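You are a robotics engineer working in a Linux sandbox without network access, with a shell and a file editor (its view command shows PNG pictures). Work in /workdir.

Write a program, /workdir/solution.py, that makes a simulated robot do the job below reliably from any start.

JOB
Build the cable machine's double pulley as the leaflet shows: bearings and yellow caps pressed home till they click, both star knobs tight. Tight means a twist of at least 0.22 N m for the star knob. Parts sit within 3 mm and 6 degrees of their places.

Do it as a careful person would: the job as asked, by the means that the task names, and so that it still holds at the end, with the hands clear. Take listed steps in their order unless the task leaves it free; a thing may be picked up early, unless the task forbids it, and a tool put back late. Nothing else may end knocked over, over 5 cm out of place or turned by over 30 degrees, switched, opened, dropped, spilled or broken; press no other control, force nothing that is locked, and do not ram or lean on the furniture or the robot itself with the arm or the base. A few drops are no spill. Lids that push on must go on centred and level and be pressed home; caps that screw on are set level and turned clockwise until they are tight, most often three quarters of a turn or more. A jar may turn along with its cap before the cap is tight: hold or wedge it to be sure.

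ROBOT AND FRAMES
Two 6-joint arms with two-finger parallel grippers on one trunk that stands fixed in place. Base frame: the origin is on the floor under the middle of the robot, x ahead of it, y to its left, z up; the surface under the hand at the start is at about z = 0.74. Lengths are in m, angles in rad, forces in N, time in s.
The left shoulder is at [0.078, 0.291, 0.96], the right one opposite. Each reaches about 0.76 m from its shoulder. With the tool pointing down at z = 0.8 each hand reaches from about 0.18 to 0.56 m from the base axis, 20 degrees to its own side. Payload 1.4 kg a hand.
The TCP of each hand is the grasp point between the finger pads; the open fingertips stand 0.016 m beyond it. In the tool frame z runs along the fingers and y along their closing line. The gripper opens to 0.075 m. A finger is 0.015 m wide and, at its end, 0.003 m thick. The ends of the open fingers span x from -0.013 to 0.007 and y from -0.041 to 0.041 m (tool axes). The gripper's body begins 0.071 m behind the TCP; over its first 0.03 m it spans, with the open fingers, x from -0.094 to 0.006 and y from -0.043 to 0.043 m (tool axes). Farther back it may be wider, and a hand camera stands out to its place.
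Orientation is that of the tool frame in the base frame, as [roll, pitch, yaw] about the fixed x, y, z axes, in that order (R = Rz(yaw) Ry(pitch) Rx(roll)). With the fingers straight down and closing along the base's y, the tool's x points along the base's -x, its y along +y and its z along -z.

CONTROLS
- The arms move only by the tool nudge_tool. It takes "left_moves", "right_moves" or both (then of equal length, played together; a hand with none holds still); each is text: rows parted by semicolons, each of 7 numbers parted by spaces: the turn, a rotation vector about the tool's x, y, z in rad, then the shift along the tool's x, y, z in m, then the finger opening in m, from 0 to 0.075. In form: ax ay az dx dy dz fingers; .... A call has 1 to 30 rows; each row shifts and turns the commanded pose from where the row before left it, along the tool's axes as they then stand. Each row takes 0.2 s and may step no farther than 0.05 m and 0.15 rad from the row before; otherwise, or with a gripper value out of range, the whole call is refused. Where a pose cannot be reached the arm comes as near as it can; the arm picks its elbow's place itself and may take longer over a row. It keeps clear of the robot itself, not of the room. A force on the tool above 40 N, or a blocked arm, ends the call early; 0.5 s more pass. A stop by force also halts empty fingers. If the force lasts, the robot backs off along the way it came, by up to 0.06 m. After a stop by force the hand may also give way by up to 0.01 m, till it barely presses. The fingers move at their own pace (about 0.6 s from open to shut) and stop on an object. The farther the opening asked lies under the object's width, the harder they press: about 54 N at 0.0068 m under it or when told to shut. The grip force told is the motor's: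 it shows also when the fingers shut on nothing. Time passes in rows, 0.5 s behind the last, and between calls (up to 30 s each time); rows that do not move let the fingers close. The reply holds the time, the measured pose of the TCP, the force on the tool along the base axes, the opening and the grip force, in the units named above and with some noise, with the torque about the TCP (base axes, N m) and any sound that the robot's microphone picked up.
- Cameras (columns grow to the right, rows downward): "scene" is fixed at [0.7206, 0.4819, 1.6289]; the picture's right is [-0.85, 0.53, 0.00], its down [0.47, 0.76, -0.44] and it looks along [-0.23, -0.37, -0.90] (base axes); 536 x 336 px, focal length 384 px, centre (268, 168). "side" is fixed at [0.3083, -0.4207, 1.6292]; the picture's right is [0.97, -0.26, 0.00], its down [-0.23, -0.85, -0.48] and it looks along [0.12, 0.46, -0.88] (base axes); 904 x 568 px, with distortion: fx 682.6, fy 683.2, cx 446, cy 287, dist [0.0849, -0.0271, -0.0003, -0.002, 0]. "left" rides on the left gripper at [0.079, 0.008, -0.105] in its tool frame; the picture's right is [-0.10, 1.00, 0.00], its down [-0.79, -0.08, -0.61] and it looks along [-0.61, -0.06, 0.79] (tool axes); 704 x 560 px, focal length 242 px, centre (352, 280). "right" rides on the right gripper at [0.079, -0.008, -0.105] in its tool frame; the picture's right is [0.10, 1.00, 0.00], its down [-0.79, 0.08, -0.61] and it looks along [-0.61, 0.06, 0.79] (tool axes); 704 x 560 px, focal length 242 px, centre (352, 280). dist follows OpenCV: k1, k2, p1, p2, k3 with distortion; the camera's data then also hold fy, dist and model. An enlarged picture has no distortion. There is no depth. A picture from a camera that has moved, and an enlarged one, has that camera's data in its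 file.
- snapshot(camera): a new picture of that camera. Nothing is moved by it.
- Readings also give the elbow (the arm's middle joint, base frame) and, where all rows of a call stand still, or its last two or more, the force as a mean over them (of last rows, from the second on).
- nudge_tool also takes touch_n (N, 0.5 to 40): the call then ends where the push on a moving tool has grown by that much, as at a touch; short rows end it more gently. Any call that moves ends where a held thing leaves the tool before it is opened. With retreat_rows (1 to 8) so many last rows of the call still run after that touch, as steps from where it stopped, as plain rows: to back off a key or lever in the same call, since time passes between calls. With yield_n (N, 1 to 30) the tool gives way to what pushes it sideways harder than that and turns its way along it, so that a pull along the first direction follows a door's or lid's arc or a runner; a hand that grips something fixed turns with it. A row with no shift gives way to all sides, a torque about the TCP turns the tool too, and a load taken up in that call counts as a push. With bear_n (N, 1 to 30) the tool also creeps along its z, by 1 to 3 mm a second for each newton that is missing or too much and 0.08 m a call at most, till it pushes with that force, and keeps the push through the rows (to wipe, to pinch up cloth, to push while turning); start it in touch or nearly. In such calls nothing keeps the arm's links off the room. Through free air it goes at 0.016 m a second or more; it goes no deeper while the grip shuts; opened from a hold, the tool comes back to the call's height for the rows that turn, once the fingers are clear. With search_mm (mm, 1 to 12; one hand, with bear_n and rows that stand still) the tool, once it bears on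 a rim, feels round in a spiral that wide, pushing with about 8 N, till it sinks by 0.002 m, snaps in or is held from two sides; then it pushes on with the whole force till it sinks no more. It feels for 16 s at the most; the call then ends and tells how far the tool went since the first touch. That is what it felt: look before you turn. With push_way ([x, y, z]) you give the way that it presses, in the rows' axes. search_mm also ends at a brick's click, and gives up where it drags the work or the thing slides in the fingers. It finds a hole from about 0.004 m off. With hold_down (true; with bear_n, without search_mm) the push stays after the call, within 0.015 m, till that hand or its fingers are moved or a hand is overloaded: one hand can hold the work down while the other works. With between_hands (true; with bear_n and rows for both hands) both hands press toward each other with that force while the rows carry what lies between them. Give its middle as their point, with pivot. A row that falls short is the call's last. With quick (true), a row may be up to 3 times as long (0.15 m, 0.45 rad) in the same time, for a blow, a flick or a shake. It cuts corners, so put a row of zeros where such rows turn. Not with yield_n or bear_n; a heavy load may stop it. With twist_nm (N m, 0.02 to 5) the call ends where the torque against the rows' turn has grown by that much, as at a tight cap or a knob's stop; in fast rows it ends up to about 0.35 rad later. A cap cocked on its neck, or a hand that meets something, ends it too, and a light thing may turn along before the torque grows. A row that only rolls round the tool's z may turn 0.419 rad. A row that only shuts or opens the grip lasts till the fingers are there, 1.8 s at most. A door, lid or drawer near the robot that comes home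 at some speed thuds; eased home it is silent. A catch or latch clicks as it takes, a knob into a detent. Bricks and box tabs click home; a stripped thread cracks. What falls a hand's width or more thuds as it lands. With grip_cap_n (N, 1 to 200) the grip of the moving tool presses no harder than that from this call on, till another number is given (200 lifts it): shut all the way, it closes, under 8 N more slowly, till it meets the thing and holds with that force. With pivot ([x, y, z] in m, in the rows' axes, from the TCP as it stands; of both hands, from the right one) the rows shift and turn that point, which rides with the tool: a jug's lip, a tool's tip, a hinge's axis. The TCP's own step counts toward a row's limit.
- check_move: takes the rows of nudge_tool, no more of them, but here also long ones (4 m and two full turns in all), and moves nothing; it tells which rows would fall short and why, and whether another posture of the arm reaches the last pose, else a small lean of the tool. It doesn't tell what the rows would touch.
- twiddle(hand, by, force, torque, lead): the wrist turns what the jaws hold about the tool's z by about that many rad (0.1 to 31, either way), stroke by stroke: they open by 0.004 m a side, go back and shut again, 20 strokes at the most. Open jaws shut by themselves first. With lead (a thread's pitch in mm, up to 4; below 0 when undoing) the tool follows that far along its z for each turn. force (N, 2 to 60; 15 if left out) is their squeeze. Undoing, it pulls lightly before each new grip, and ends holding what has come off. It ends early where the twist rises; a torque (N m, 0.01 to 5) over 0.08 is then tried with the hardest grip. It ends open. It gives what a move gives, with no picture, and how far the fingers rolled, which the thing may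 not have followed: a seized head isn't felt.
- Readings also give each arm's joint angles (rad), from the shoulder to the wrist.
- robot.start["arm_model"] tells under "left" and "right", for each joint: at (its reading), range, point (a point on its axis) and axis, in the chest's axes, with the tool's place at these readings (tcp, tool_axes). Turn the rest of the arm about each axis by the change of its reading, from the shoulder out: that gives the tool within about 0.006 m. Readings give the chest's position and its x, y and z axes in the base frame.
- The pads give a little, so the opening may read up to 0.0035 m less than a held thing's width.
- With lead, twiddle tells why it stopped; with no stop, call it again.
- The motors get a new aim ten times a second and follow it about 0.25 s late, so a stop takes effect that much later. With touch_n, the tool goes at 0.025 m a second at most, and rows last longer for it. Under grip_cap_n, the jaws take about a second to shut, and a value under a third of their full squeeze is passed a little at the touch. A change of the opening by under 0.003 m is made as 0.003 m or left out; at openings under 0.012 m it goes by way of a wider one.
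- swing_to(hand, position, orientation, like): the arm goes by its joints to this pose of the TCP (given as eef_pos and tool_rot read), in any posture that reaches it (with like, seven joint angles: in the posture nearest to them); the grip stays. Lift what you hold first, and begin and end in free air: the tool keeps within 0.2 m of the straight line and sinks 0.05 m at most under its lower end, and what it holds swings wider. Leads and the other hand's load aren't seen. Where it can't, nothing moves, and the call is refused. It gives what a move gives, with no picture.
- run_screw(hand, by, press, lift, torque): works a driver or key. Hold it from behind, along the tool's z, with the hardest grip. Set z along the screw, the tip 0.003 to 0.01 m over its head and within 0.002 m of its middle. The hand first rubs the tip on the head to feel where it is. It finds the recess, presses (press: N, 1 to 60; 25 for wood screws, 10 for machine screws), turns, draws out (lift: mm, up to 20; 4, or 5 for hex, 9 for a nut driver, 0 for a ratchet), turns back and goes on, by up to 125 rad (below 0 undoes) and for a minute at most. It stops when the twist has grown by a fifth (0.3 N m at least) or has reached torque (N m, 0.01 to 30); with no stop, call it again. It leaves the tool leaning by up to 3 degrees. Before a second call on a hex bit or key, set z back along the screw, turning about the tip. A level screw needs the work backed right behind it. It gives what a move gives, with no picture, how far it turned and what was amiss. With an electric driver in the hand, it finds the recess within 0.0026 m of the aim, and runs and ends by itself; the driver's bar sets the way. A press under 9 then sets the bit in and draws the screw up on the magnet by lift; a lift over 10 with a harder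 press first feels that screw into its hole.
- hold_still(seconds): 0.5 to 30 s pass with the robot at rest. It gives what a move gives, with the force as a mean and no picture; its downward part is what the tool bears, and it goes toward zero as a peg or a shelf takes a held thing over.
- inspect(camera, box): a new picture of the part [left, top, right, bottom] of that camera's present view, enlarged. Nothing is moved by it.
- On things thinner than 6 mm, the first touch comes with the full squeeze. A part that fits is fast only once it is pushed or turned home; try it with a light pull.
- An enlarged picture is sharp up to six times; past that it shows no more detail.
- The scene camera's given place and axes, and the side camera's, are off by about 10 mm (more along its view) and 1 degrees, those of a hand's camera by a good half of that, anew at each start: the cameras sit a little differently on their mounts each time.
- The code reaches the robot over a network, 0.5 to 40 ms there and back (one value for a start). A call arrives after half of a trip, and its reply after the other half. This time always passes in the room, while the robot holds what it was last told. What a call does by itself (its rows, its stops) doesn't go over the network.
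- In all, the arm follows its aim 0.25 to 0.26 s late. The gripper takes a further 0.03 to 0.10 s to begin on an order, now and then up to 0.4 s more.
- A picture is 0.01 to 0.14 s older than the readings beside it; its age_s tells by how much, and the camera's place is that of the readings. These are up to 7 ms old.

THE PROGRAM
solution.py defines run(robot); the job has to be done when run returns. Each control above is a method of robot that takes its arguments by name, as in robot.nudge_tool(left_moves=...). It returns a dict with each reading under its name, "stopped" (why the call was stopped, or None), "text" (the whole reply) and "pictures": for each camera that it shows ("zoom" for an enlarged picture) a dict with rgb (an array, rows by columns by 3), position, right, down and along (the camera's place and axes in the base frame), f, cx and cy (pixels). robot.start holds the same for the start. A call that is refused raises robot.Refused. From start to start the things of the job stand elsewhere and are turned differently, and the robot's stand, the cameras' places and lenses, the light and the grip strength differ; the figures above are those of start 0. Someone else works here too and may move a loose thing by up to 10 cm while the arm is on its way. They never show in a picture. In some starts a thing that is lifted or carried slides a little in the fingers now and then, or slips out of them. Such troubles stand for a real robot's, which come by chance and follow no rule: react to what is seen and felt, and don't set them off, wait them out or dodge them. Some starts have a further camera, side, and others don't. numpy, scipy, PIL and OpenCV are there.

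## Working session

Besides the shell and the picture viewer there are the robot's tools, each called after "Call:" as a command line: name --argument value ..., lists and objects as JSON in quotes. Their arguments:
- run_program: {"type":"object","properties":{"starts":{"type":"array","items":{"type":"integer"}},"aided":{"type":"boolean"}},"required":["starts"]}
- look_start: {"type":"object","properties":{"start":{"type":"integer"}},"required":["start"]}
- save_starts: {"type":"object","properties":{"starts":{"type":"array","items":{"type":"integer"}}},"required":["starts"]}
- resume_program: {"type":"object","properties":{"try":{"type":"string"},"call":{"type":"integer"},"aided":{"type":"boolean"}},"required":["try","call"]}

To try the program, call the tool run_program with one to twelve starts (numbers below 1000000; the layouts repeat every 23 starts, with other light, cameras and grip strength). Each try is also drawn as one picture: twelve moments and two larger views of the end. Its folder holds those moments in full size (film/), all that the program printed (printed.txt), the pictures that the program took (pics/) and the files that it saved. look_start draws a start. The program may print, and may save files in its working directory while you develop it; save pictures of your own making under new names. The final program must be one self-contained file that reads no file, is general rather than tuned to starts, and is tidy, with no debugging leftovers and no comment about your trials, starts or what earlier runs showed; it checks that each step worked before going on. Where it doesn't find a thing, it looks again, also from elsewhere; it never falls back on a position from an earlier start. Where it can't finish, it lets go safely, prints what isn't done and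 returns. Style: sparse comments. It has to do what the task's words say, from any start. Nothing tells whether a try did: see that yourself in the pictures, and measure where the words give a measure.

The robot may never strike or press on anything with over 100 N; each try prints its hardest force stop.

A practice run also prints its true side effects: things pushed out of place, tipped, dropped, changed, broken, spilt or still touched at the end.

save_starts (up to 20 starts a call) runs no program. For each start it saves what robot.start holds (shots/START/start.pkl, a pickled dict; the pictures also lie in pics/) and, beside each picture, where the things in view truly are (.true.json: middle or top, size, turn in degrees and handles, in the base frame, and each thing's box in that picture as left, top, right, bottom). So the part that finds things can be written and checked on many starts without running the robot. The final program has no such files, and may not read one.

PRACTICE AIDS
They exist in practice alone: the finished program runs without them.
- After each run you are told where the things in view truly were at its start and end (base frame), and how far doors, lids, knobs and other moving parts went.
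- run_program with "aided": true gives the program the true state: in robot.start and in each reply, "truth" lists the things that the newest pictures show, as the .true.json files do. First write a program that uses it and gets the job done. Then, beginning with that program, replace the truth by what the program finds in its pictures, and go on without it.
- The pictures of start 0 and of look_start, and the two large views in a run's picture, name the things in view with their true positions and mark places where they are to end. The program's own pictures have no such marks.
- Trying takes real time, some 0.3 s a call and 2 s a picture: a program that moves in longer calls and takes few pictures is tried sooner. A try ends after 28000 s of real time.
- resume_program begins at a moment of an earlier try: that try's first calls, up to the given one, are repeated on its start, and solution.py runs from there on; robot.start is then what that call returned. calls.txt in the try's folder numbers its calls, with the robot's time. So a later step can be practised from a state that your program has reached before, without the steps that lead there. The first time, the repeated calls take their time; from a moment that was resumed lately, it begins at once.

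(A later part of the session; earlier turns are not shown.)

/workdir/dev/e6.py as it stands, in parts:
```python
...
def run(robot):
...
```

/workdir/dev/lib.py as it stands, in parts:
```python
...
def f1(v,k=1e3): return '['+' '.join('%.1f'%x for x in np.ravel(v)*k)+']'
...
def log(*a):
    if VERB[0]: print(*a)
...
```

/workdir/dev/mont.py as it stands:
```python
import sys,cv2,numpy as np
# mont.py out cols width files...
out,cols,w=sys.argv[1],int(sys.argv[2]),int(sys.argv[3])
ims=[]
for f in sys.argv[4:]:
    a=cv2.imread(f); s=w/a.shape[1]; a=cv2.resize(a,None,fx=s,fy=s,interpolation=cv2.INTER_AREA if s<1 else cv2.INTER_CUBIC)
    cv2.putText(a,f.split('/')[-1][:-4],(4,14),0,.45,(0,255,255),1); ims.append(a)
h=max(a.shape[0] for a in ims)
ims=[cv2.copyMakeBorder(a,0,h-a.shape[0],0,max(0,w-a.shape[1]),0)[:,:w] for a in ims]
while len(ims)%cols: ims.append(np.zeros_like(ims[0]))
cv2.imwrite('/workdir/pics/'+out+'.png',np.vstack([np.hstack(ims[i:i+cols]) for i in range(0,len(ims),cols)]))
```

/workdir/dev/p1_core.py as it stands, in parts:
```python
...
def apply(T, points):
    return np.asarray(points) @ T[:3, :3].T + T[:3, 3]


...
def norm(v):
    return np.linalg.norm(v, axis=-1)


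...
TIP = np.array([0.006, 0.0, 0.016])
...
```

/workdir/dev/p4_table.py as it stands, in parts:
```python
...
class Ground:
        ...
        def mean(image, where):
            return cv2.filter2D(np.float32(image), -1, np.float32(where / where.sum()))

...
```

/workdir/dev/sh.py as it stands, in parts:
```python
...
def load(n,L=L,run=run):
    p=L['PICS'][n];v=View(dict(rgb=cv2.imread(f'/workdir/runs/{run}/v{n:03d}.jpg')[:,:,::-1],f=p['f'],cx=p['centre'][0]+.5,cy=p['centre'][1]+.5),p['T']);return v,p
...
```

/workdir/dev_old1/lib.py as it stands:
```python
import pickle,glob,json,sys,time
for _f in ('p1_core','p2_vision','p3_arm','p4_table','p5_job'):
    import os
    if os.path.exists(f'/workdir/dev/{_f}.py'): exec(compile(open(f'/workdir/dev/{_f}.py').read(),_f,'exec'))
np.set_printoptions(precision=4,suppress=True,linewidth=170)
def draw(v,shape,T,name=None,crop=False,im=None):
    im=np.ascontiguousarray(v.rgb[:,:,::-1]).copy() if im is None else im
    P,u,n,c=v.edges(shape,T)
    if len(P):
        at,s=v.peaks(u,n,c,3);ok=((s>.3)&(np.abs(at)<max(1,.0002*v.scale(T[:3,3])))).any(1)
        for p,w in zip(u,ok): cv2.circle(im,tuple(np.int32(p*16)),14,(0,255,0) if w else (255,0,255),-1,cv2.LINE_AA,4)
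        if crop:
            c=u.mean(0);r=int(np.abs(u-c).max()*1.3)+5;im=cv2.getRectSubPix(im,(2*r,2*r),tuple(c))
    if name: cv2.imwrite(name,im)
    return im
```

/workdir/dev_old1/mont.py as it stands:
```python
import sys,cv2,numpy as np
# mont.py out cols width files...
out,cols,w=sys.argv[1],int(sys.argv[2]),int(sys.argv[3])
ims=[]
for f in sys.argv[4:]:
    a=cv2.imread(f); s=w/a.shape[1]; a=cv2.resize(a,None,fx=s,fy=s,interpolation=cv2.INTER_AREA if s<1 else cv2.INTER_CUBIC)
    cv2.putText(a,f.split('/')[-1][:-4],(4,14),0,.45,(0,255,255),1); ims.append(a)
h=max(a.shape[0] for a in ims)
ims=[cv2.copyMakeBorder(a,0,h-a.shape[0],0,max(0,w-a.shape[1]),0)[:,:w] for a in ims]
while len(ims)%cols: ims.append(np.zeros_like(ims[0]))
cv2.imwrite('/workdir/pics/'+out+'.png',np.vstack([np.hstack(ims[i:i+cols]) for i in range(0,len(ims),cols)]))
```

```bash
cd /workdir/dev; cat > an11.py <<'E'
from lib import *
L=pickle.load(open(f'/workdir/runs/{sys.argv[1]}/log.pkl','rb'))
for e in L['LOG']:
    if int(sys.argv[2])<=e['call']<=int(sys.argv[3]):
        print(e['call'],e['by'],'q',np.round(e['q'],3),'dq',f1(e['q']-e['q0']),'aim-q',f1(e['aims'][-2 if len(e['aims'])>1 else 0]-e['q']),'tip',f1(apply(e['tool'],TIP)),e['wrench'][3:])
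E
python3 an11.py 020_start31 121 143 | cut -c1-220; echo;  python3 an11.py 020_start9 470 488 | cut -c1-220
```

```text
122 pulse q [0.795 1.251 0.691 0.834 1.573 0.012] dq [6.8 -1.7 34.9 -16.5 -0.1 -0.1] aim-q [9.8 -59.7 11.9 -27.1 0.7 0.7] tip [449.2 98.2 749.1] [ 3.1  3.1 -0.7]
123 pulse q [0.794 1.22  0.689 0.834 1.573 0.013] dq [-1.1 -31.0 -1.9 0.3 0.1 1.0] aim-q [-15.1 -33.6 -39.6 37.8 0.5 -0.4] tip [454.3 102.5 766.4] [2.5 2.2 0.3]
124 pulse q [0.793 1.252 0.705 0.836 1.573 0.013] dq [-1.1 32.1 16.1 1.4 -0.1 -0.6] aim-q [0.3 41.8 -60.1 40.8 0.8 1.2] tip [446.7 93.8 744.4] [ 5.2  5.3 -0.8]
125 pulse q [0.793 1.217 0.709 0.815 1.573 0.014] dq [-0.1 -35.3 3.9 -20.9 0.0 0.9] aim-q [-0.8 -41.6 -3.1 -27.9 29.4 -0.3] tip [454.7 102.0 763.0] [ 3.4  2.5 -0.3]
126 pulse q [0.793 1.22  0.723 0.812 1.573 0.013] dq [0.5 3.8 14.2 -2.6 0.1 -1.0] aim-q [-1.3 47.0 -13.4 -1.3 0.6 1.6] tip [451.6 99.1 757.0] [-3.7 -4.3 -0.8]
127 pulse q [0.792 1.221 0.718 0.81  1.581 0.013] dq [-1.1 0.4 -5.8 -2.2 8.4 0.7] aim-q [0.2 -10.0 6.6 -32.4 26.6 -0.1] tip [454.7 99.2 758.5] [-1.3 -0.5 -1.2]
128 follow q [0.79  1.237 0.702 0.784 1.578 0.012] dq [-1.8 16.1 -15.6 -25.9 -3.2 -1.1] aim-q [0.6 41.2 -17.8 -17.5 -23.2 3.0] tip [460.5 104.5 755.5] [1.6 1.1 1.5]
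129 pulse q [0.792 1.26  0.705 0.806 1.576 0.012] dq [2.0 22.9 2.7 21.6 -2.1 0.2] aim-q [-2.9 42.9 -2.2 33.5 -29.0 0.5] tip [451.6 97.6 741.4] [-3.6 -4.1  0.4]
130 pulse q [0.792 1.261 0.7   0.798 1.576 0.014] dq [-0.8 1.8 -4.6 -7.3 0.4 1.6] aim-q [-0.1 -53.5 5.2 -36.5 0.2 -0.9] tip [454.0 99.3 742.0] [ 2.1  3.3 -0.4]
131 pulse q [0.792 1.242 0.709 0.799 1.576 0.013] dq [0.7 -19.3 8.7 1.0 -0.2 -0.5] aim-q [-1.6 -38.7 -8.2 -3.0 0.9 1.1] tip [454.6 100.5 749.9] [4.3 4.7 0.9]
132 pulse q [0.794 1.241 0.724 0.771 1.576 0.014] dq [1.8 -0.9 15.4 -28.0 -0.2 0.3] aim-q [-2.7 50.5 -14.8 -14.3 0.9 0.3] tip [455.8 103.3 747.2] [-4.8 -5.6  0.3]
133 pulse q [0.795 1.255 0.712 0.789 1.585 0.014] dq [1.2 14.1 -11.7 18.2 9.1 0.1] aim-q [-2.1 33.3 12.2 25.7 23.6 0.5] tip [453.6 99.6 742.2] [7.2 6.7 0.1]
134 pulse q [0.795 1.239 0.726 0.782 1.585 0.014] dq [-0.7 -16.2 13.9 -7.2 -0.2 -0.2] aim-q [-0.2 -35.0 -13.3 5.2 0.9 0.8] tip [454.6 100.2 747.2] [1.5 1.3 0.3]
135 pulse q [0.794 1.24  0.743 0.777 1.585 0.013] dq [-0.4 1.2 17.2 -5.3 -0.0 -0.2] aim-q [-0.5 41.4 -16.7 -27.5 0.7 0.8] tip [452.0 97.2 741.8] [0.7 0.1 1.3]
136 pulse q [0.795 1.235 0.756 0.754 1.581 0.014] dq [0.2 -4.9 12.4 -22.7 -3.5 0.1] aim-q [-1.1 -39.1 -11.9 -20.9 -28.4 0.5] tip [453.6 100.0 741.8] [5.2 4.6 0.4]
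137 pulse q [0.793 1.234 0.759 0.752 1.581 0.014] dq [-1.9 -1.4 3.2 -2.1 -0.0 0.1] aim-q [1.0 -44.5 -2.6 0.1 0.7 0.6] tip [454.2 99.1 741.7] [-2.6 -2.5 -0.7]
138 pulse q [0.791 1.228 0.763 0.755 1.573 0.013] dq [-1.7 -6.1 4.3 2.7 -7.9 -1.0] aim-q [0.8 -44.5 -3.7 -4.7 -25.9 1.7] tip [453.5 98.9 743.6] [ 4.3  4.9 -0.6]
139 pulse q [0.791 1.228 0.77  0.753 1.572 0.014] dq [-0.3 -0.3 6.6 -1.4 -1.3 1.0] aim-q [-0.6 -6.7 -6.1 -28.4 -27.3 -0.4] tip [452.3 97.9 741.9] [-0.4 -0.9 -1.3]
140 pulse q [0.791 1.228 0.766 0.749 1.573 0.012] dq [-0.2 -0.1 -3.8 -4.4 0.7 -1.2] aim-q [-0.7 -49.0 4.4 -34.3 -0.0 1.8] tip [454.1 99.3 743.3] [ 1.2  1.8 -0.4]
141 pulse q [0.79  1.227 0.745 0.747 1.565 0.013] dq [-0.8 -0.7 -21.5 -2.2 -7.4 0.4] aim-q [-0.1 -52.6 22.0 -31.1 -23.3 0.2] tip [458.5 105.1 750.1] [-1.4 -1.3 -0.6]
142 pulse q [0.791 1.249 0.73  0.771 1.566 0.012] dq [0.9 22.2 -15.1 24.3 0.4 -0.3] aim-q [-1.7 26.6 15.6 26.5 0.3 1.0] tip [453.7 100.8 741.3] [-2.8 -2.7  2.1]
143 relax q [0.791 1.249 0.73  0.771 1.566 0.012] dq [0.1 -0.0 0.7 -0.4 -0.0 0.0] aim-q [-1.0 -7.0 -0.2 -1.6 0.7 0.6] tip [453.6 100.8 741.2] [-5.1 -4.5 -0.6]

470 pulse q [ 0.078  1.28   0.538  0.869  1.574 -0.002] dq [-0.3 -1.4 1.8 -0.8 -1.9 -0.1] aim-q [0.6 -5.7 -2.3 -1.3 -21.5 0.3] tip [654.7 -245.6 782.3] [ 0.5  0.3 -0.7]
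471 pulse q [ 0.078  1.283  0.531  0.872  1.568 -0.002] dq [0.7 3.7 -7.1 4.0 -6.8 0.2] aim-q [-0.4 -10.8 6.6 -6.0 -20.5 0.0] tip [654.7 -244.0 782.2] [-2.5 -1.3  0.1]
472 follow q [ 0.081  1.363  0.44   0.869  1.58  -0.002] dq [2.7 79.4 -90.7 -3.0 12.4 -0.0] aim-q [9.7 16.6 2.2 -28.7 18.2 -0.8] tip [663.4 -243.7 765.7] [ 3.4 -0.5  0.5]
473 pulse q [ 0.08   1.361  0.461  0.866  1.58  -0.002] dq [-0.7 -1.3 20.7 -3.9 0.0 -0.3] aim-q [1.0 -51.6 25.1 -25.4 0.7 0.6] tip [659.5 -244.6 760.0] [ 2.4 -0.4  0.2]
474 pulse q [ 0.078  1.361  0.461  0.865  1.576 -0.002] dq [-1.9 -0.9 -0.0 -0.0 -3.7 0.4] aim-q [2.2 -56.5 1.5 -2.0 -20.4 -0.2] tip [659.7 -245.0 760.5] [6.1 0.3 0.4]
475 pulse q [ 0.079  1.361  0.449  0.869  1.569 -0.003] dq [0.6 0.1 -11.5 3.7 -6.9 -0.5] aim-q [-0.3 -62.5 13.0 -5.7 -21.4 0.8] tip [661.5 -243.3 763.9] [ 6.2  0.9 -0.5]
476 pulse q [ 0.079  1.361  0.406  0.884  1.569 -0.003] dq [0.4 0.4 -43.0 14.7 -0.1 -0.4] aim-q [-0.1 -10.0 44.5 16.9 0.8 0.6] tip [668.2 -242.4 776.6] [-5.1 -0.5  0.4]
477 pulse q [ 0.079  1.386  0.41   0.899  1.575 -0.002] dq [-0.1 25.1 3.8 15.1 6.1 0.8] aim-q [0.4 40.9 -2.3 28.0 18.0 -0.6] tip [658.9 -244.4 759.6] [ 5.2  0.5 -0.3]
478 pulse q [ 0.079  1.374  0.381  0.905  1.571 -0.003] dq [-0.1 -12.0 -29.5 5.9 -4.3 -0.6] aim-q [0.4 -58.9 31.0 -32.3 -19.7 0.8] tip [666.7 -243.0 775.7] [-6.3 -0.5  1.1]
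479 pulse q [ 0.079  1.429  0.304  0.945  1.572 -0.003] dq [-0.4 55.1 -76.3 39.6 1.2 -0.1] aim-q [0.7 4.3 77.8 -3.2 -0.5 0.3] tip [664.3 -243.7 765.3] [-2.9 -0.3  0.1]
480 pulse q [ 0.078  1.431  0.283  0.985  1.571 -0.002] dq [-0.6 1.9 -21.7 40.8 -0.9 0.5] aim-q [0.9 -11.6 23.2 -5.4 -20.8 -0.3] tip [658.7 -244.5 768.3] [-1.9  0.1  1.6]
481 pulse q [ 0.079  1.469  0.301  0.999  1.568 -0.003] dq [1.5 37.4 17.8 13.2 -3.7 -0.4] aim-q [-1.2 2.9 -16.3 -60.8 -21.0 0.6] tip [643.4 -244.4 740.5] [2.2 0.2 0.8]
482 pulse q [ 0.079  1.415  0.367  0.962  1.573 -0.002] dq [-0.4 -53.6 66.2 -36.1 5.6 0.4] aim-q [0.6 -54.4 -64.7 -42.4 16.4 -0.2] tip [647.8 -245.2 752.7] [ 2.   0.3 -0.5]
483 pulse q [ 0.081  1.387  0.399  0.901  1.569 -0.003] dq [1.8 -28.3 32.7 -61.4 -4.0 -0.6] aim-q [-1.5 -43.8 -31.2 -20.3 -19.8 0.8] tip [660.7 -242.2 762.5] [-1.3 -0.6 -0.3]
484 pulse q [ 0.08   1.387  0.4    0.902  1.576 -0.003] dq [-0.6 0.6 0.2 1.1 6.3 -0.3] aim-q [0.9 -10.2 1.3 14.8 19.9 0.5] tip [660.4 -243.7 762.1] [-3.7  0.3 -0.5]
485 pulse q [ 0.08   1.387  0.398  0.902  1.575 -0.002] dq [-0.7 0.0 -1.9 0.1 -1.0 0.5] aim-q [1.0 -48.5 3.4 -2.1 1.7 -0.3] tip [660.8 -243.9 762.7] [-2.7  0.8 -0.8]
486 follow q [ 0.08   1.388  0.389  0.906  1.574 -0.003] dq [0.1 0.3 -9.0 3.8 -0.2 -0.8] aim-q [0.2 24.7 10.5 -5.8 0.9 1.0] tip [662.0 -243.8 765.1] [-5.8 -0.4  0.5]
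487 follow q [ 0.08   1.393  0.374  0.906  1.574 -0.003] dq [-0.1 5.4 -14.9 -0.1 -0.3 0.4] aim-q [0.4 23.9 16.4 -1.9 1.0 -0.1] tip [664.6 -243.5 766.8] [-3.2 -0.1 -0.3]
488 relax q [ 0.08   1.393  0.374  0.906  1.574 -0.003] dq [0.4 -0.2 -0.2 -0.0 -0.1 -0.2] aim-q [-0.2 -9.4 1.7 -2.0 0.8 0.4] tip [664.6 -243.2 767.0] [-4.  -1.8 -1. ]
```

```bash
cd /workdir/dev; cat > st6.py <<'E'
from lib import *
rows=[]
for d in sorted(glob.glob('/workdir/runs/%s_*'%sys.argv[1])):
    L=pickle.load(open(d+'/log.pkl','rb'))['LOG'];run=[]
    for e in L+[dict(by='')]:
        if e['by']=='pulse': run.append(e)
        elif run:
            tips=np.array([apply(r['tool'],TIP) for r in run])
            rows.append((run[0]['q0'][2],len(run),norm(tips-tips[-1]).max(),d[-7:],run[0]['call']));run=[]
A=np.array([r[:3] for r in rows])
for lo,hi in zip([0,.55,.65,.75,.85,1,1.2,1.5,1.8,2.1,2.4],[.55,.65,.75,.85,1,1.2,1.5,1.8,2.1,2.4,3]):
    m=(A[:,0]>=lo)&(A[:,0]<hi)
    if m.any(): print(lo,hi,m.sum(),'pulses %.1f'%A[m,1].mean(),'>=10: %.2f'%(A[m,1]>=10).mean(),'wander',f1(np.percentile(A[m,2],[50,90,100])))
print([r for r in rows if r[2]>.009])
E
python3 st6.py 020; python3 - <<'E'
import pickle
s=pickle.load(open('/workdir/shots/0/start.pkl','rb'))
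print([ (j['range']) for j in s['arm_model']['left']['joints']] if 'joints' in s['arm_model']['left'] else s['arm_model']['left'])
E
```

```text
0 0.55 15 pulses 6.1 >=10: 0.20 wander [9.8 32.1 39.6]
0.55 0.65 6 pulses 4.3 >=10: 0.00 wander [8.5 13.7 15.2]
0.65 0.75 13 pulses 9.2 >=10: 0.38 wander [6.0 16.1 27.1]
0.75 0.85 29 pulses 6.9 >=10: 0.21 wander [4.5 11.0 18.8]
0.85 1 56 pulses 4.2 >=10: 0.09 wander [3.2 8.8 15.6]
1 1.2 68 pulses 3.9 >=10: 0.07 wander [2.2 8.3 14.0]
1.2 1.5 175 pulses 3.5 >=10: 0.04 wander [1.5 5.8 13.8]
1.5 1.8 210 pulses 3.7 >=10: 0.08 wander [1.9 4.8 14.9]
1.8 2.1 241 pulses 3.7 >=10: 0.05 wander [1.6 4.6 15.3]
2.1 2.4 53 pulses 4.1 >=10: 0.08 wander [1.0 5.0 11.1]
2.4 3 2 pulses 2.0 >=10: 0.00 wander [0.6 1.0 1.1]
[(np.float64(1.0536496373109328), 9, np.float64(0.00932057551956558), '_start1', 498), (np.float64(0.723993545979608), 38, np.float64(0.02711818576658407), '_start1', 539), (np.float64(0.7975434021641958), 42, np.float64(0.014533138760731966), '_start1', 587), (np.float64(1.397372115048936), 3, np.float64(0.00928721506454068), '_start1', 770), (np.float64(1.2563172215442535), 11, np.float64(0.011186186220935515), '_start1', 1021), (np.float64(0.8405305392919333), 14, np.float64(0.010356167352082701), '_start1', 1067), (np.float64(0.8694803475489368), 9, np.float64(0.009814763960684635), '_start1', 1126), (np.float64(0.9337043414431672), 11, np.float64(0.009515929859179125), '_start1', 1164), (np.float64(1.0330280076606702), 10, np.float64(0.009077223325460845), '_start1', 1232), (np.float64(1.4227495200262863), 3, np.float64(0.013813854925804782), '_start1', 1439), (np.float64(0.8762630388596808), 14, np.float64(0.015629933321438402), 'start11', 83), (np.float64(0.8411059778367608), 8, np.float64(0.010722591011061567), 'start11',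 519), (np.float64(1.8001168500488045), 3, np.float64(0.009524275452296565), 'start11', 546), (np.float64(0.7918950827612538), 4, np.float64(0.011945114912025266), 'start11', 642), (np.float64(0.7324977485436476), 12, np.float64(0.009251545310003524), 'start11', 706), (np.float64(1.8320379744083255), 6, np.float64(0.015316553589180886), 'start11', 1206), (np.float64(1.9431314198945513), 3, np.float64(0.011542726771699747), 'start11', 1246), (np.float64(0.9579080516816987), 3, np.float64(0.00968207323449301), 'start25', 206), (np.float64(1.8200182825833566), 14, np.float64(0.010703638573963796), 'start25', 1026), (np.float64(1.703165343407413), 4, np.float64(0.014942898806028523), 'start25', 1241), (np.float64(1.7907594988496385), 5, np.float64(0.010266930388786464), 'start26', 189), (np.float64(0.7613328978379456), 14, np.float64(0.018754642776479362), 'start27', 510), (np.float64(0.6366029351757841), 4, np.float64(0.015237290650277825), 'start30', 154), (np.float64(0.6717150385303782), 14, np.float64(0.012074434263968207), 'start30', 460), (np.float64(0.6560396177955241), 6, np.float64(0.01706291290325284), 'start31', 122), (np.float64(0.7019015281579691), 14, np.float64(0.010897752306142), 'start31', 129), (np.float64(2.1435378354561463), 3, np.float64(0.011071624167829015), 'start31', 378), (np.float64(1.0525573188364854), 3, np.float64(0.014023241934885702), 'start31', 515), (np.float64(0.547821124803815), 12, np.float64(0.024986228060639715), 'start31', 684), (np.float64(0.5390254098309241), 10, np.float64(0.034677145276951), 'start31', 723), (np.float64(0.5353187935881061), 8, np.float64(0.03962697816291956), 'start31', 760), (np.float64(0.5480733320225639), 3, np.float64(0.009808601481535823), 'start33', 189), (np.float64(0.46637603620201007), 9, np.float64(0.018184539723241876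), 'start33', 1312), (np.float64(0.44904915371029347), 5, np.float64(0.009223905412259639), 'start33', 1347), (np.float64(0.47982123159214685), 7, np.float64(0.012923209160827915), '_start5', 414), (np.float64(0.46891556350627733), 4, np.float64(0.011484201068997649), '_start5', 422), (np.float64(1.6066420930121212), 4, np.float64(0.010946556139508113), '_start6', 513), (np.float64(0.9024738258657298), 13, np.float64(0.011797884577597268), '_start6', 720), (np.float64(1.000431393727128), 14, np.float64(0.013179793893005687), '_start6', 814), (np.float64(1.014290054138679), 14, np.float64(0.010277950411461262), '_start6', 858), (np.float64(1.0367179418873347), 7, np.float64(0.01004406215189322), '_start6', 885), (np.float64(1.2863862613074322), 4, np.float64(0.009627864019831981), '_start6', 1323), (np.float64(1.3041671741571457), 3, np.float64(0.010133208241329125), '_start6', 1328), (np.float64(0.4401811261068557), 13, np.float64(0.028171771433860637), '_start9', 473), (np.float64(0.5944121639512687), 6, np.float64(0.012191373534725856), '_start9', 858), (np.float64(1.7612290523181862), 4, np.float64(0.010088660647107029), '_start9', 893)]
{'at': [0.47176, 0.16877, 0.0, 1.49941, 1.4584, 1.54723, 0.46391], 'range': [[-2.58309, 3.01942], [-1.53589, 2.05949], [0.0, 0.0], [0.03491, 3.05433], [-1.53589, 1.53589], [0.03491, 3.10669], [-2.05949, 2.05949]], 'point': [[0.06, 0.3, -0.0409], [0.0778, 0.2909, 0.0], [0.0778, 0.2909, 0.0], [0.1173, 0.2707, 0.2603], [0.3397, 0.1573, 0.2962], [0.3759, 0.1388, 0.2228], [0.3408, 0.1558, 0.1869]], 'axis': [[0.0, 0.0, -1.0], [0.4545, 0.8907, 0.0], [0.0, 0.0, 0.0], [0.4545, 0.8907, 0.0], [0.4545, 0.8907, 0.0], [0.8906, -0.4544, 0.0151], [-0.0028, 0.0278, 0.9996]], 'slides': [False, False, False, False, False, False, False], 'tcp': [0.2972,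 0.1525, 0.0558], 'tool_axes': [[-1.0, 0.0081, -0.003], [0.0081, 0.9996, -0.0278], [0.0028, -0.0278, -0.9996]]}
```

```bash
cd /workdir/dev; python3 an11.py 020_start1 1278 1296 | cut -c1-220; awk -F/ '$1>=1272 && $1<=1285' ../runs/020_start1/out.txt | cut -c1-170
```

```text
1278 relax q [ 1.062  0.894  1.16   0.943  1.339 -1.468] dq [0.5 0.2 0.6 -1.3 0.3 0.3] aim-q [-0.7 -6.8 -9.7 9.6 1.8 1.9] tip [317.0 117.7 796.2] [ 1.5  3.7 -0.9]
1279 set_opening q [ 1.062  0.894  1.16   0.941  1.34  -1.468] dq [0.1 -0.4 0.6 -2.2 0.4 0.0] aim-q [-0.8 -6.4 -10.3 11.8 1.4 1.8] tip [317.3 118.0 796.3] [-0.4  0.2  1.4]
1280 twist q [ 1.068  0.865  1.223  0.848  1.353 -1.266] dq [5.9 -28.6 62.5 -92.6 13.0 202.5] aim-q [8.1 33.9 17.3 49.4 26.1 30.7] tip [314.2 117.9 794.6] [4.2 5.7 9.7]
1281 twist q [ 1.07   0.838  1.278  0.759  1.375 -1.057] dq [1.8 -27.5 55.2 -88.8 21.9 208.2] aim-q [13.3 38.0 16.4 59.2 28.3 23.8] tip [313.2 118.0 794.5] [6.8 7.5 8.9]
1282 twist q [ 1.071  0.819  1.317  0.689  1.408 -0.853] dq [1.4 -18.6 38.6 -69.9 33.5 204.5] aim-q [14.7 32.7 27.8 55.7 28.4 25.2] tip [312.6 118.0 794.4] [4.6 5.5 9.9]
1283 twist q [ 1.077  0.815  1.333  0.648  1.457 -0.649] dq [5.4 -4.6 16.1 -41.6 49.1 204.0] aim-q [11.3 68.3 44.7 42.7 21.6 22.3] tip [311.2 117.7 793.1] [ 2.8  3.6 15.1]
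1284 twist q [ 1.084  0.823  1.323  0.635  1.52  -0.441] dq [6.7 8.2 -9.9 -12.4 63.2 207.4] aim-q [9.7 106.6 11.1 28.4 11.0 15.2] tip [310.6 117.9 792.1] [-3.3 -6.9 15.2]
1285 twist q [ 1.088  0.836  1.297  0.653  1.579 -0.246] dq [4.4 13.7 -25.8 17.5 58.8 195.4] aim-q [10.6 106.8 15.0 84.6 14.1 24.0] tip [309.4 117.2 792.0] [ 0.6 -3.4 14.8]
1286 twist q [ 1.091  0.856  1.26   0.684  1.639 -0.049] dq [3.4 19.3 -36.5 31.4 59.7 196.9] aim-q [10.3 106.0 15.4 80.2 9.8 21.0] tip [308.7 117.3 791.8] [-0.8 -5.1 14.3]
1287 twist q [1.093 0.873 1.226 0.72  1.691 0.141] dq [1.2 17.6 -34.2 36.0 51.9 190.4] aim-q [10.8 112.6 2.8 84.8 12.8 27.1] tip [308.1 117.4 791.7] [-1.2 -4.7 14.3]
1288 twist q [1.09  0.897 1.18  0.775 1.739 0.333] dq [-2.6 23.8 -46.5 54.7 47.8 192.1] aim-q [4.3 110.4 6.8 74.0 12.3 25.9] tip [308.6 116.9 791.7] [-2.2 -4.  14.7]
1289 twist q [1.089 0.921 1.133 0.834 1.782 0.527] dq [-1.4 24.0 -46.7 58.8 43.8 193.8] aim-q [1.9 113.0 0.9 74.2 10.0 25.7] tip [308.8 117.1 791.5] [-2.1 -3.1 14.9]
1290 twist q [1.085 0.949 1.079 0.903 1.817 0.721] dq [-3.2 27.7 -53.6 69.2 34.6 193.6] aim-q [2.6 112.9 0.7 68.7 12.2 27.6] tip [309.3 117.3 791.3] [-1.6 -2.3 16.1]
1291 twist q [1.084 0.956 1.066 0.922 1.824 0.766] dq [-0.9 7.2 -13.4 19.1 7.3 45.1] aim-q [-0.8 136.3 -44.9 120.9 31.9 177.7] tip [309.3 117.0 791.1] [-2.1 -5.9 14.2]
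1292 twist q [1.085 0.956 1.066 0.918 1.82  0.744] dq [0.8 -0.1 0.1 -3.9 -4.4 -21.6] aim-q [-2.6 144.1 -59.6 143.5 41.4 244.8] tip [309.0 117.4 791.2] [-1.4 -5.8 14. ]
1293 twist q [1.085 0.951 1.075 0.907 1.815 0.717] dq [-0.0 -4.3 8.7 -10.8 -5.3 -26.8] aim-q [-1.9 148.4 -68.2 149.9 43.2 249.6] tip [308.9 117.2 791.2] [-3.2 -5.6 15.3]
1294 twist q [1.085 0.954 1.07  0.908 1.808 0.694] dq [-0.0 3.0 -5.2 0.5 -6.5 -23.1] aim-q [-1.7 140.4 -52.9 138.0 45.8 245.7] tip [308.8 117.6 791.1] [-2.2 -6.3 14.6]
1295 twist q [1.083 0.955 1.068 0.908 1.801 0.669] dq [-2.1 0.6 -1.4 0.0 -7.5 -25.8] aim-q [0.0 142.3 -55.9 136.6 47.6 247.8] tip [309.0 116.9 791.2] [-2.6 -6.2 14. ]
1296 twist q [1.082 0.96  1.059 0.913 1.792 0.644] dq [-0.8 4.9 -9.1 4.7 -8.3 -24.7] aim-q [-1.3 136.3 -45.2 128.4 49.4 246.4] tip [308.9 117.0 791.1] [-2.1 -7.2 14.5]
1277/161 at [-2.6 -3.8 11.8]
1279/161 grip w 38.1 f 59
1280/161   twist 0.192 of 0.200: -0.02 [-0.24  0.22  0.08  4.2   5.7   9.7 ] [0.9 2.1 -0.7]
1281/161   twist 0.202 of 0.200: 0.07 [-0.45  0.66  0.17  6.8   7.5   8.9 ] [1.6 2.5 -0.7]
1282/161   twist 0.202 of 0.200: 0.01 [-0.22  0.46  0.11  4.6   5.5   9.9 ] [2.0 2.2 -0.8]
1283/161   twist 0.202 of 0.200: 0.01 [-0.16  0.39  0.11  2.8   3.6  15.1 ] [1.7 2.6 -2.0]
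1284/161   twist 0.209 of 0.200: -0.02 [ 0.1   0.09  0.08 -3.3  -6.9  15.2 ] [1.9 2.2 -3.0]
1285/161   twist 0.199 of 0.200: 0.02 [-0.04  0.33  0.12  0.6  -3.4  14.8 ] [0.7 2.3 -3.2]
```

```bash
cd /workdir; sed -n 1288,1296p runs/020_start1/calls.txt | cut -c1-900; cat > /tmp/a.py <<'E'
from lib import *
L=pickle.load(open('/workdir/runs/020_start1/log.pkl','rb'))
for e in L['LOG']:
    if e['call'] in (1290,1291,1292): print(e['call'],e['a0'],'\n',e['aims'],'\n q',e['q']); 
E
cd dev; PYTHONPATH=. python3 /tmp/a.py
```

```text
1288 2107.7 s nudge_tool
1289 2109.4 s nudge_tool
1290 2111.2 s nudge_tool
1291 2112.9 s nudge_tool
1292 2114.6 s nudge_tool
1293 2116.6 s nudge_tool
1294 2118.5 s nudge_tool
1295 2120.4 s nudge_tool
1296 2122.4 s nudge_toolTraceback (most recent call last):
  File "/tmp/a.py", line 1, in <module>
    from lib import *
  File "/workdir/dev/lib.py", line 4, in <module>
    if os.path.exists(f'/workdir/dev/{_f}.py'): exec(compile(open(f'/workdir/dev/{_f}.py').read(),_f,'exec'))
                                                ~~~~^^^^^^^^^^^^^^^^^^^^^^^^^^^^^^^^^^^^^^^^^^^^^^^^^^^^^^^^^
  File "p1_core", line 4, in <module>
    if os.path.exists(f'/workdir/dev/{_f}.py'): exec(compile(open(f'/workdir/dev/{_f}.py').read(),_f,'exec'))
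    ^^^^^^
ModuleNotFoundError: No module named 'cv2'
```

```bash
cd /workdir/dev; ls /tmp/*.py; cp /tmp/a.py an12.py; python3 an12.py
```

```text
/tmp/a.py
/tmp/e.py
1290 [1.0904 1.0341 1.134  0.9078 1.7924 0.5528] 
 [[1.0883 1.039  1.1245 0.9202 1.8019 0.5974]
 [1.0883 1.0463 1.1103 0.9366 1.8116 0.6476]
 [1.0881 1.0539 1.0954 0.9537 1.8207 0.6979]
 [1.0879 1.0617 1.0801 0.9715 1.8292 0.7483]
 [1.0879 1.0617 1.0801 0.9715 1.8292 0.7483]
 [1.0879 1.0617 1.0801 0.9715 1.8292 0.7483]] 
 q [1.0853 0.9488 1.0794 0.9028 1.817  0.7208]
1291 [1.0879 1.0617 1.0801 0.9715 1.8292 0.7483] 
 [[1.0849 1.0677 1.069  0.9854 1.8357 0.7911]
 [1.0845 1.0757 1.0535 1.004  1.8432 0.8418]
 [1.0841 1.0838 1.0375 1.0231 1.85   0.8926]
 [1.0837 1.0922 1.0211 1.0428 1.8563 0.9435]
 [1.0837 1.0922 1.0211 1.0428 1.8563 0.9435]
 [1.0837 1.0922 1.0211 1.0428 1.8563 0.9435]] 
 q [1.0845 0.956  1.066  0.9219 1.8243 0.7658]
1292 [1.0837 1.0922 1.0211 1.0428 1.8563 0.9435] 
 [[1.084  1.0751 1.0552 1.0029 1.8427 0.8363]
 [1.0836 1.0832 1.0394 1.022  1.8495 0.8871]
 [1.0831 1.0915 1.0231 1.0415 1.8558 0.9381]
 [1.0826 1.1    1.0065 1.0616 1.8613 0.9891]
 [1.0826 1.1    1.0065 1.0616 1.8613 0.9891]
 [1.0826 1.1    1.0065 1.0616 1.8613 0.9891]] 
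 q [1.0853 0.9558 1.0661 0.9181 1.8199 0.7443]
```

```bash
cd /workdir/dev; grep -B2 "not seen in the hand" ../runs/020_start27/out.txt ../runs/020_start30/out.txt ../runs/019_start6/out.txt ../runs/020_start6/out.txt| cut -c1-160; python3 sh.py 020_start27 1 700 37; cp /tmp/37.png /tmp/s1.png;  python3 sh.py 020_start30 1 700 116; cp /tmp/116.png /tmp/s2.png; python3 sh.py 019_start6 1 700 27; cp /tmp/27.png /tmp/s3.png; python3 sh.py 020_start6 1 700 25; cp /tmp/25.png /tmp/s4.png; python3 mont.py m 2 704 /tmp/s1.png /tmp/s2.png /tmp/s3.png /tmp/s4.png; rm -f /tmp/a.py /tmp/e.py
```

```text
../runs/020_start27/out.txt-160/37 plate left q 0.92 n 115 [-0.3 -0.2 3.2 1.6 -0.3 0.8]
../runs/020_start27/out.txt-161/38 load sheave q 0.42 n 61 [-5.6 -17.2 2.0 2.6 0.2 -0.6] w 55.9
../runs/020_start27/out.txt:161/38 FAILED the sheave is not seen in the hand ['mount', 'thread', 'see_load']
--
../runs/020_start30/out.txt-591/116 plate left q 0.82 n 127 [-0.6 -1.1 7.7 1.1 0.3 1.1]
../runs/020_start30/out.txt-592/117 load star knob q 0.42 n 48 [-1.8 -11.3 -10.0 0.5 0.0 -0.1] w 37.9
../runs/020_start30/out.txt:592/117 FAILED the star knob is not seen in the hand ['mount', 'thread', 'see_load']
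--
../runs/019_start6/out.txt-126/27 plate left q 0.75 n 179 [-0.4 0.1 0.3 0.1 0.3 -0.4]
../runs/019_start6/out.txt-127/28 load sheave q 0.33 n 46 [-0.0 3.8 0.2 -3.5 -0.1 5.0] w 56.9
../runs/019_start6/out.txt:127/28 FAILED the sheave is not seen in the hand ['mount', 'thread', 'see_load']
--
../runs/020_start6/out.txt-123/25 grip w 57.3 f 49
../runs/020_start6/out.txt-125/26 load sheave q 0.38 n 50 [-0.6 131.5 4.7 4.8 -0.2 -5.6] w 56.9
../runs/020_start6/out.txt:125/26 FAILED the sheave is not seen in the hand ['mount', 'thread', 'see_load']
```

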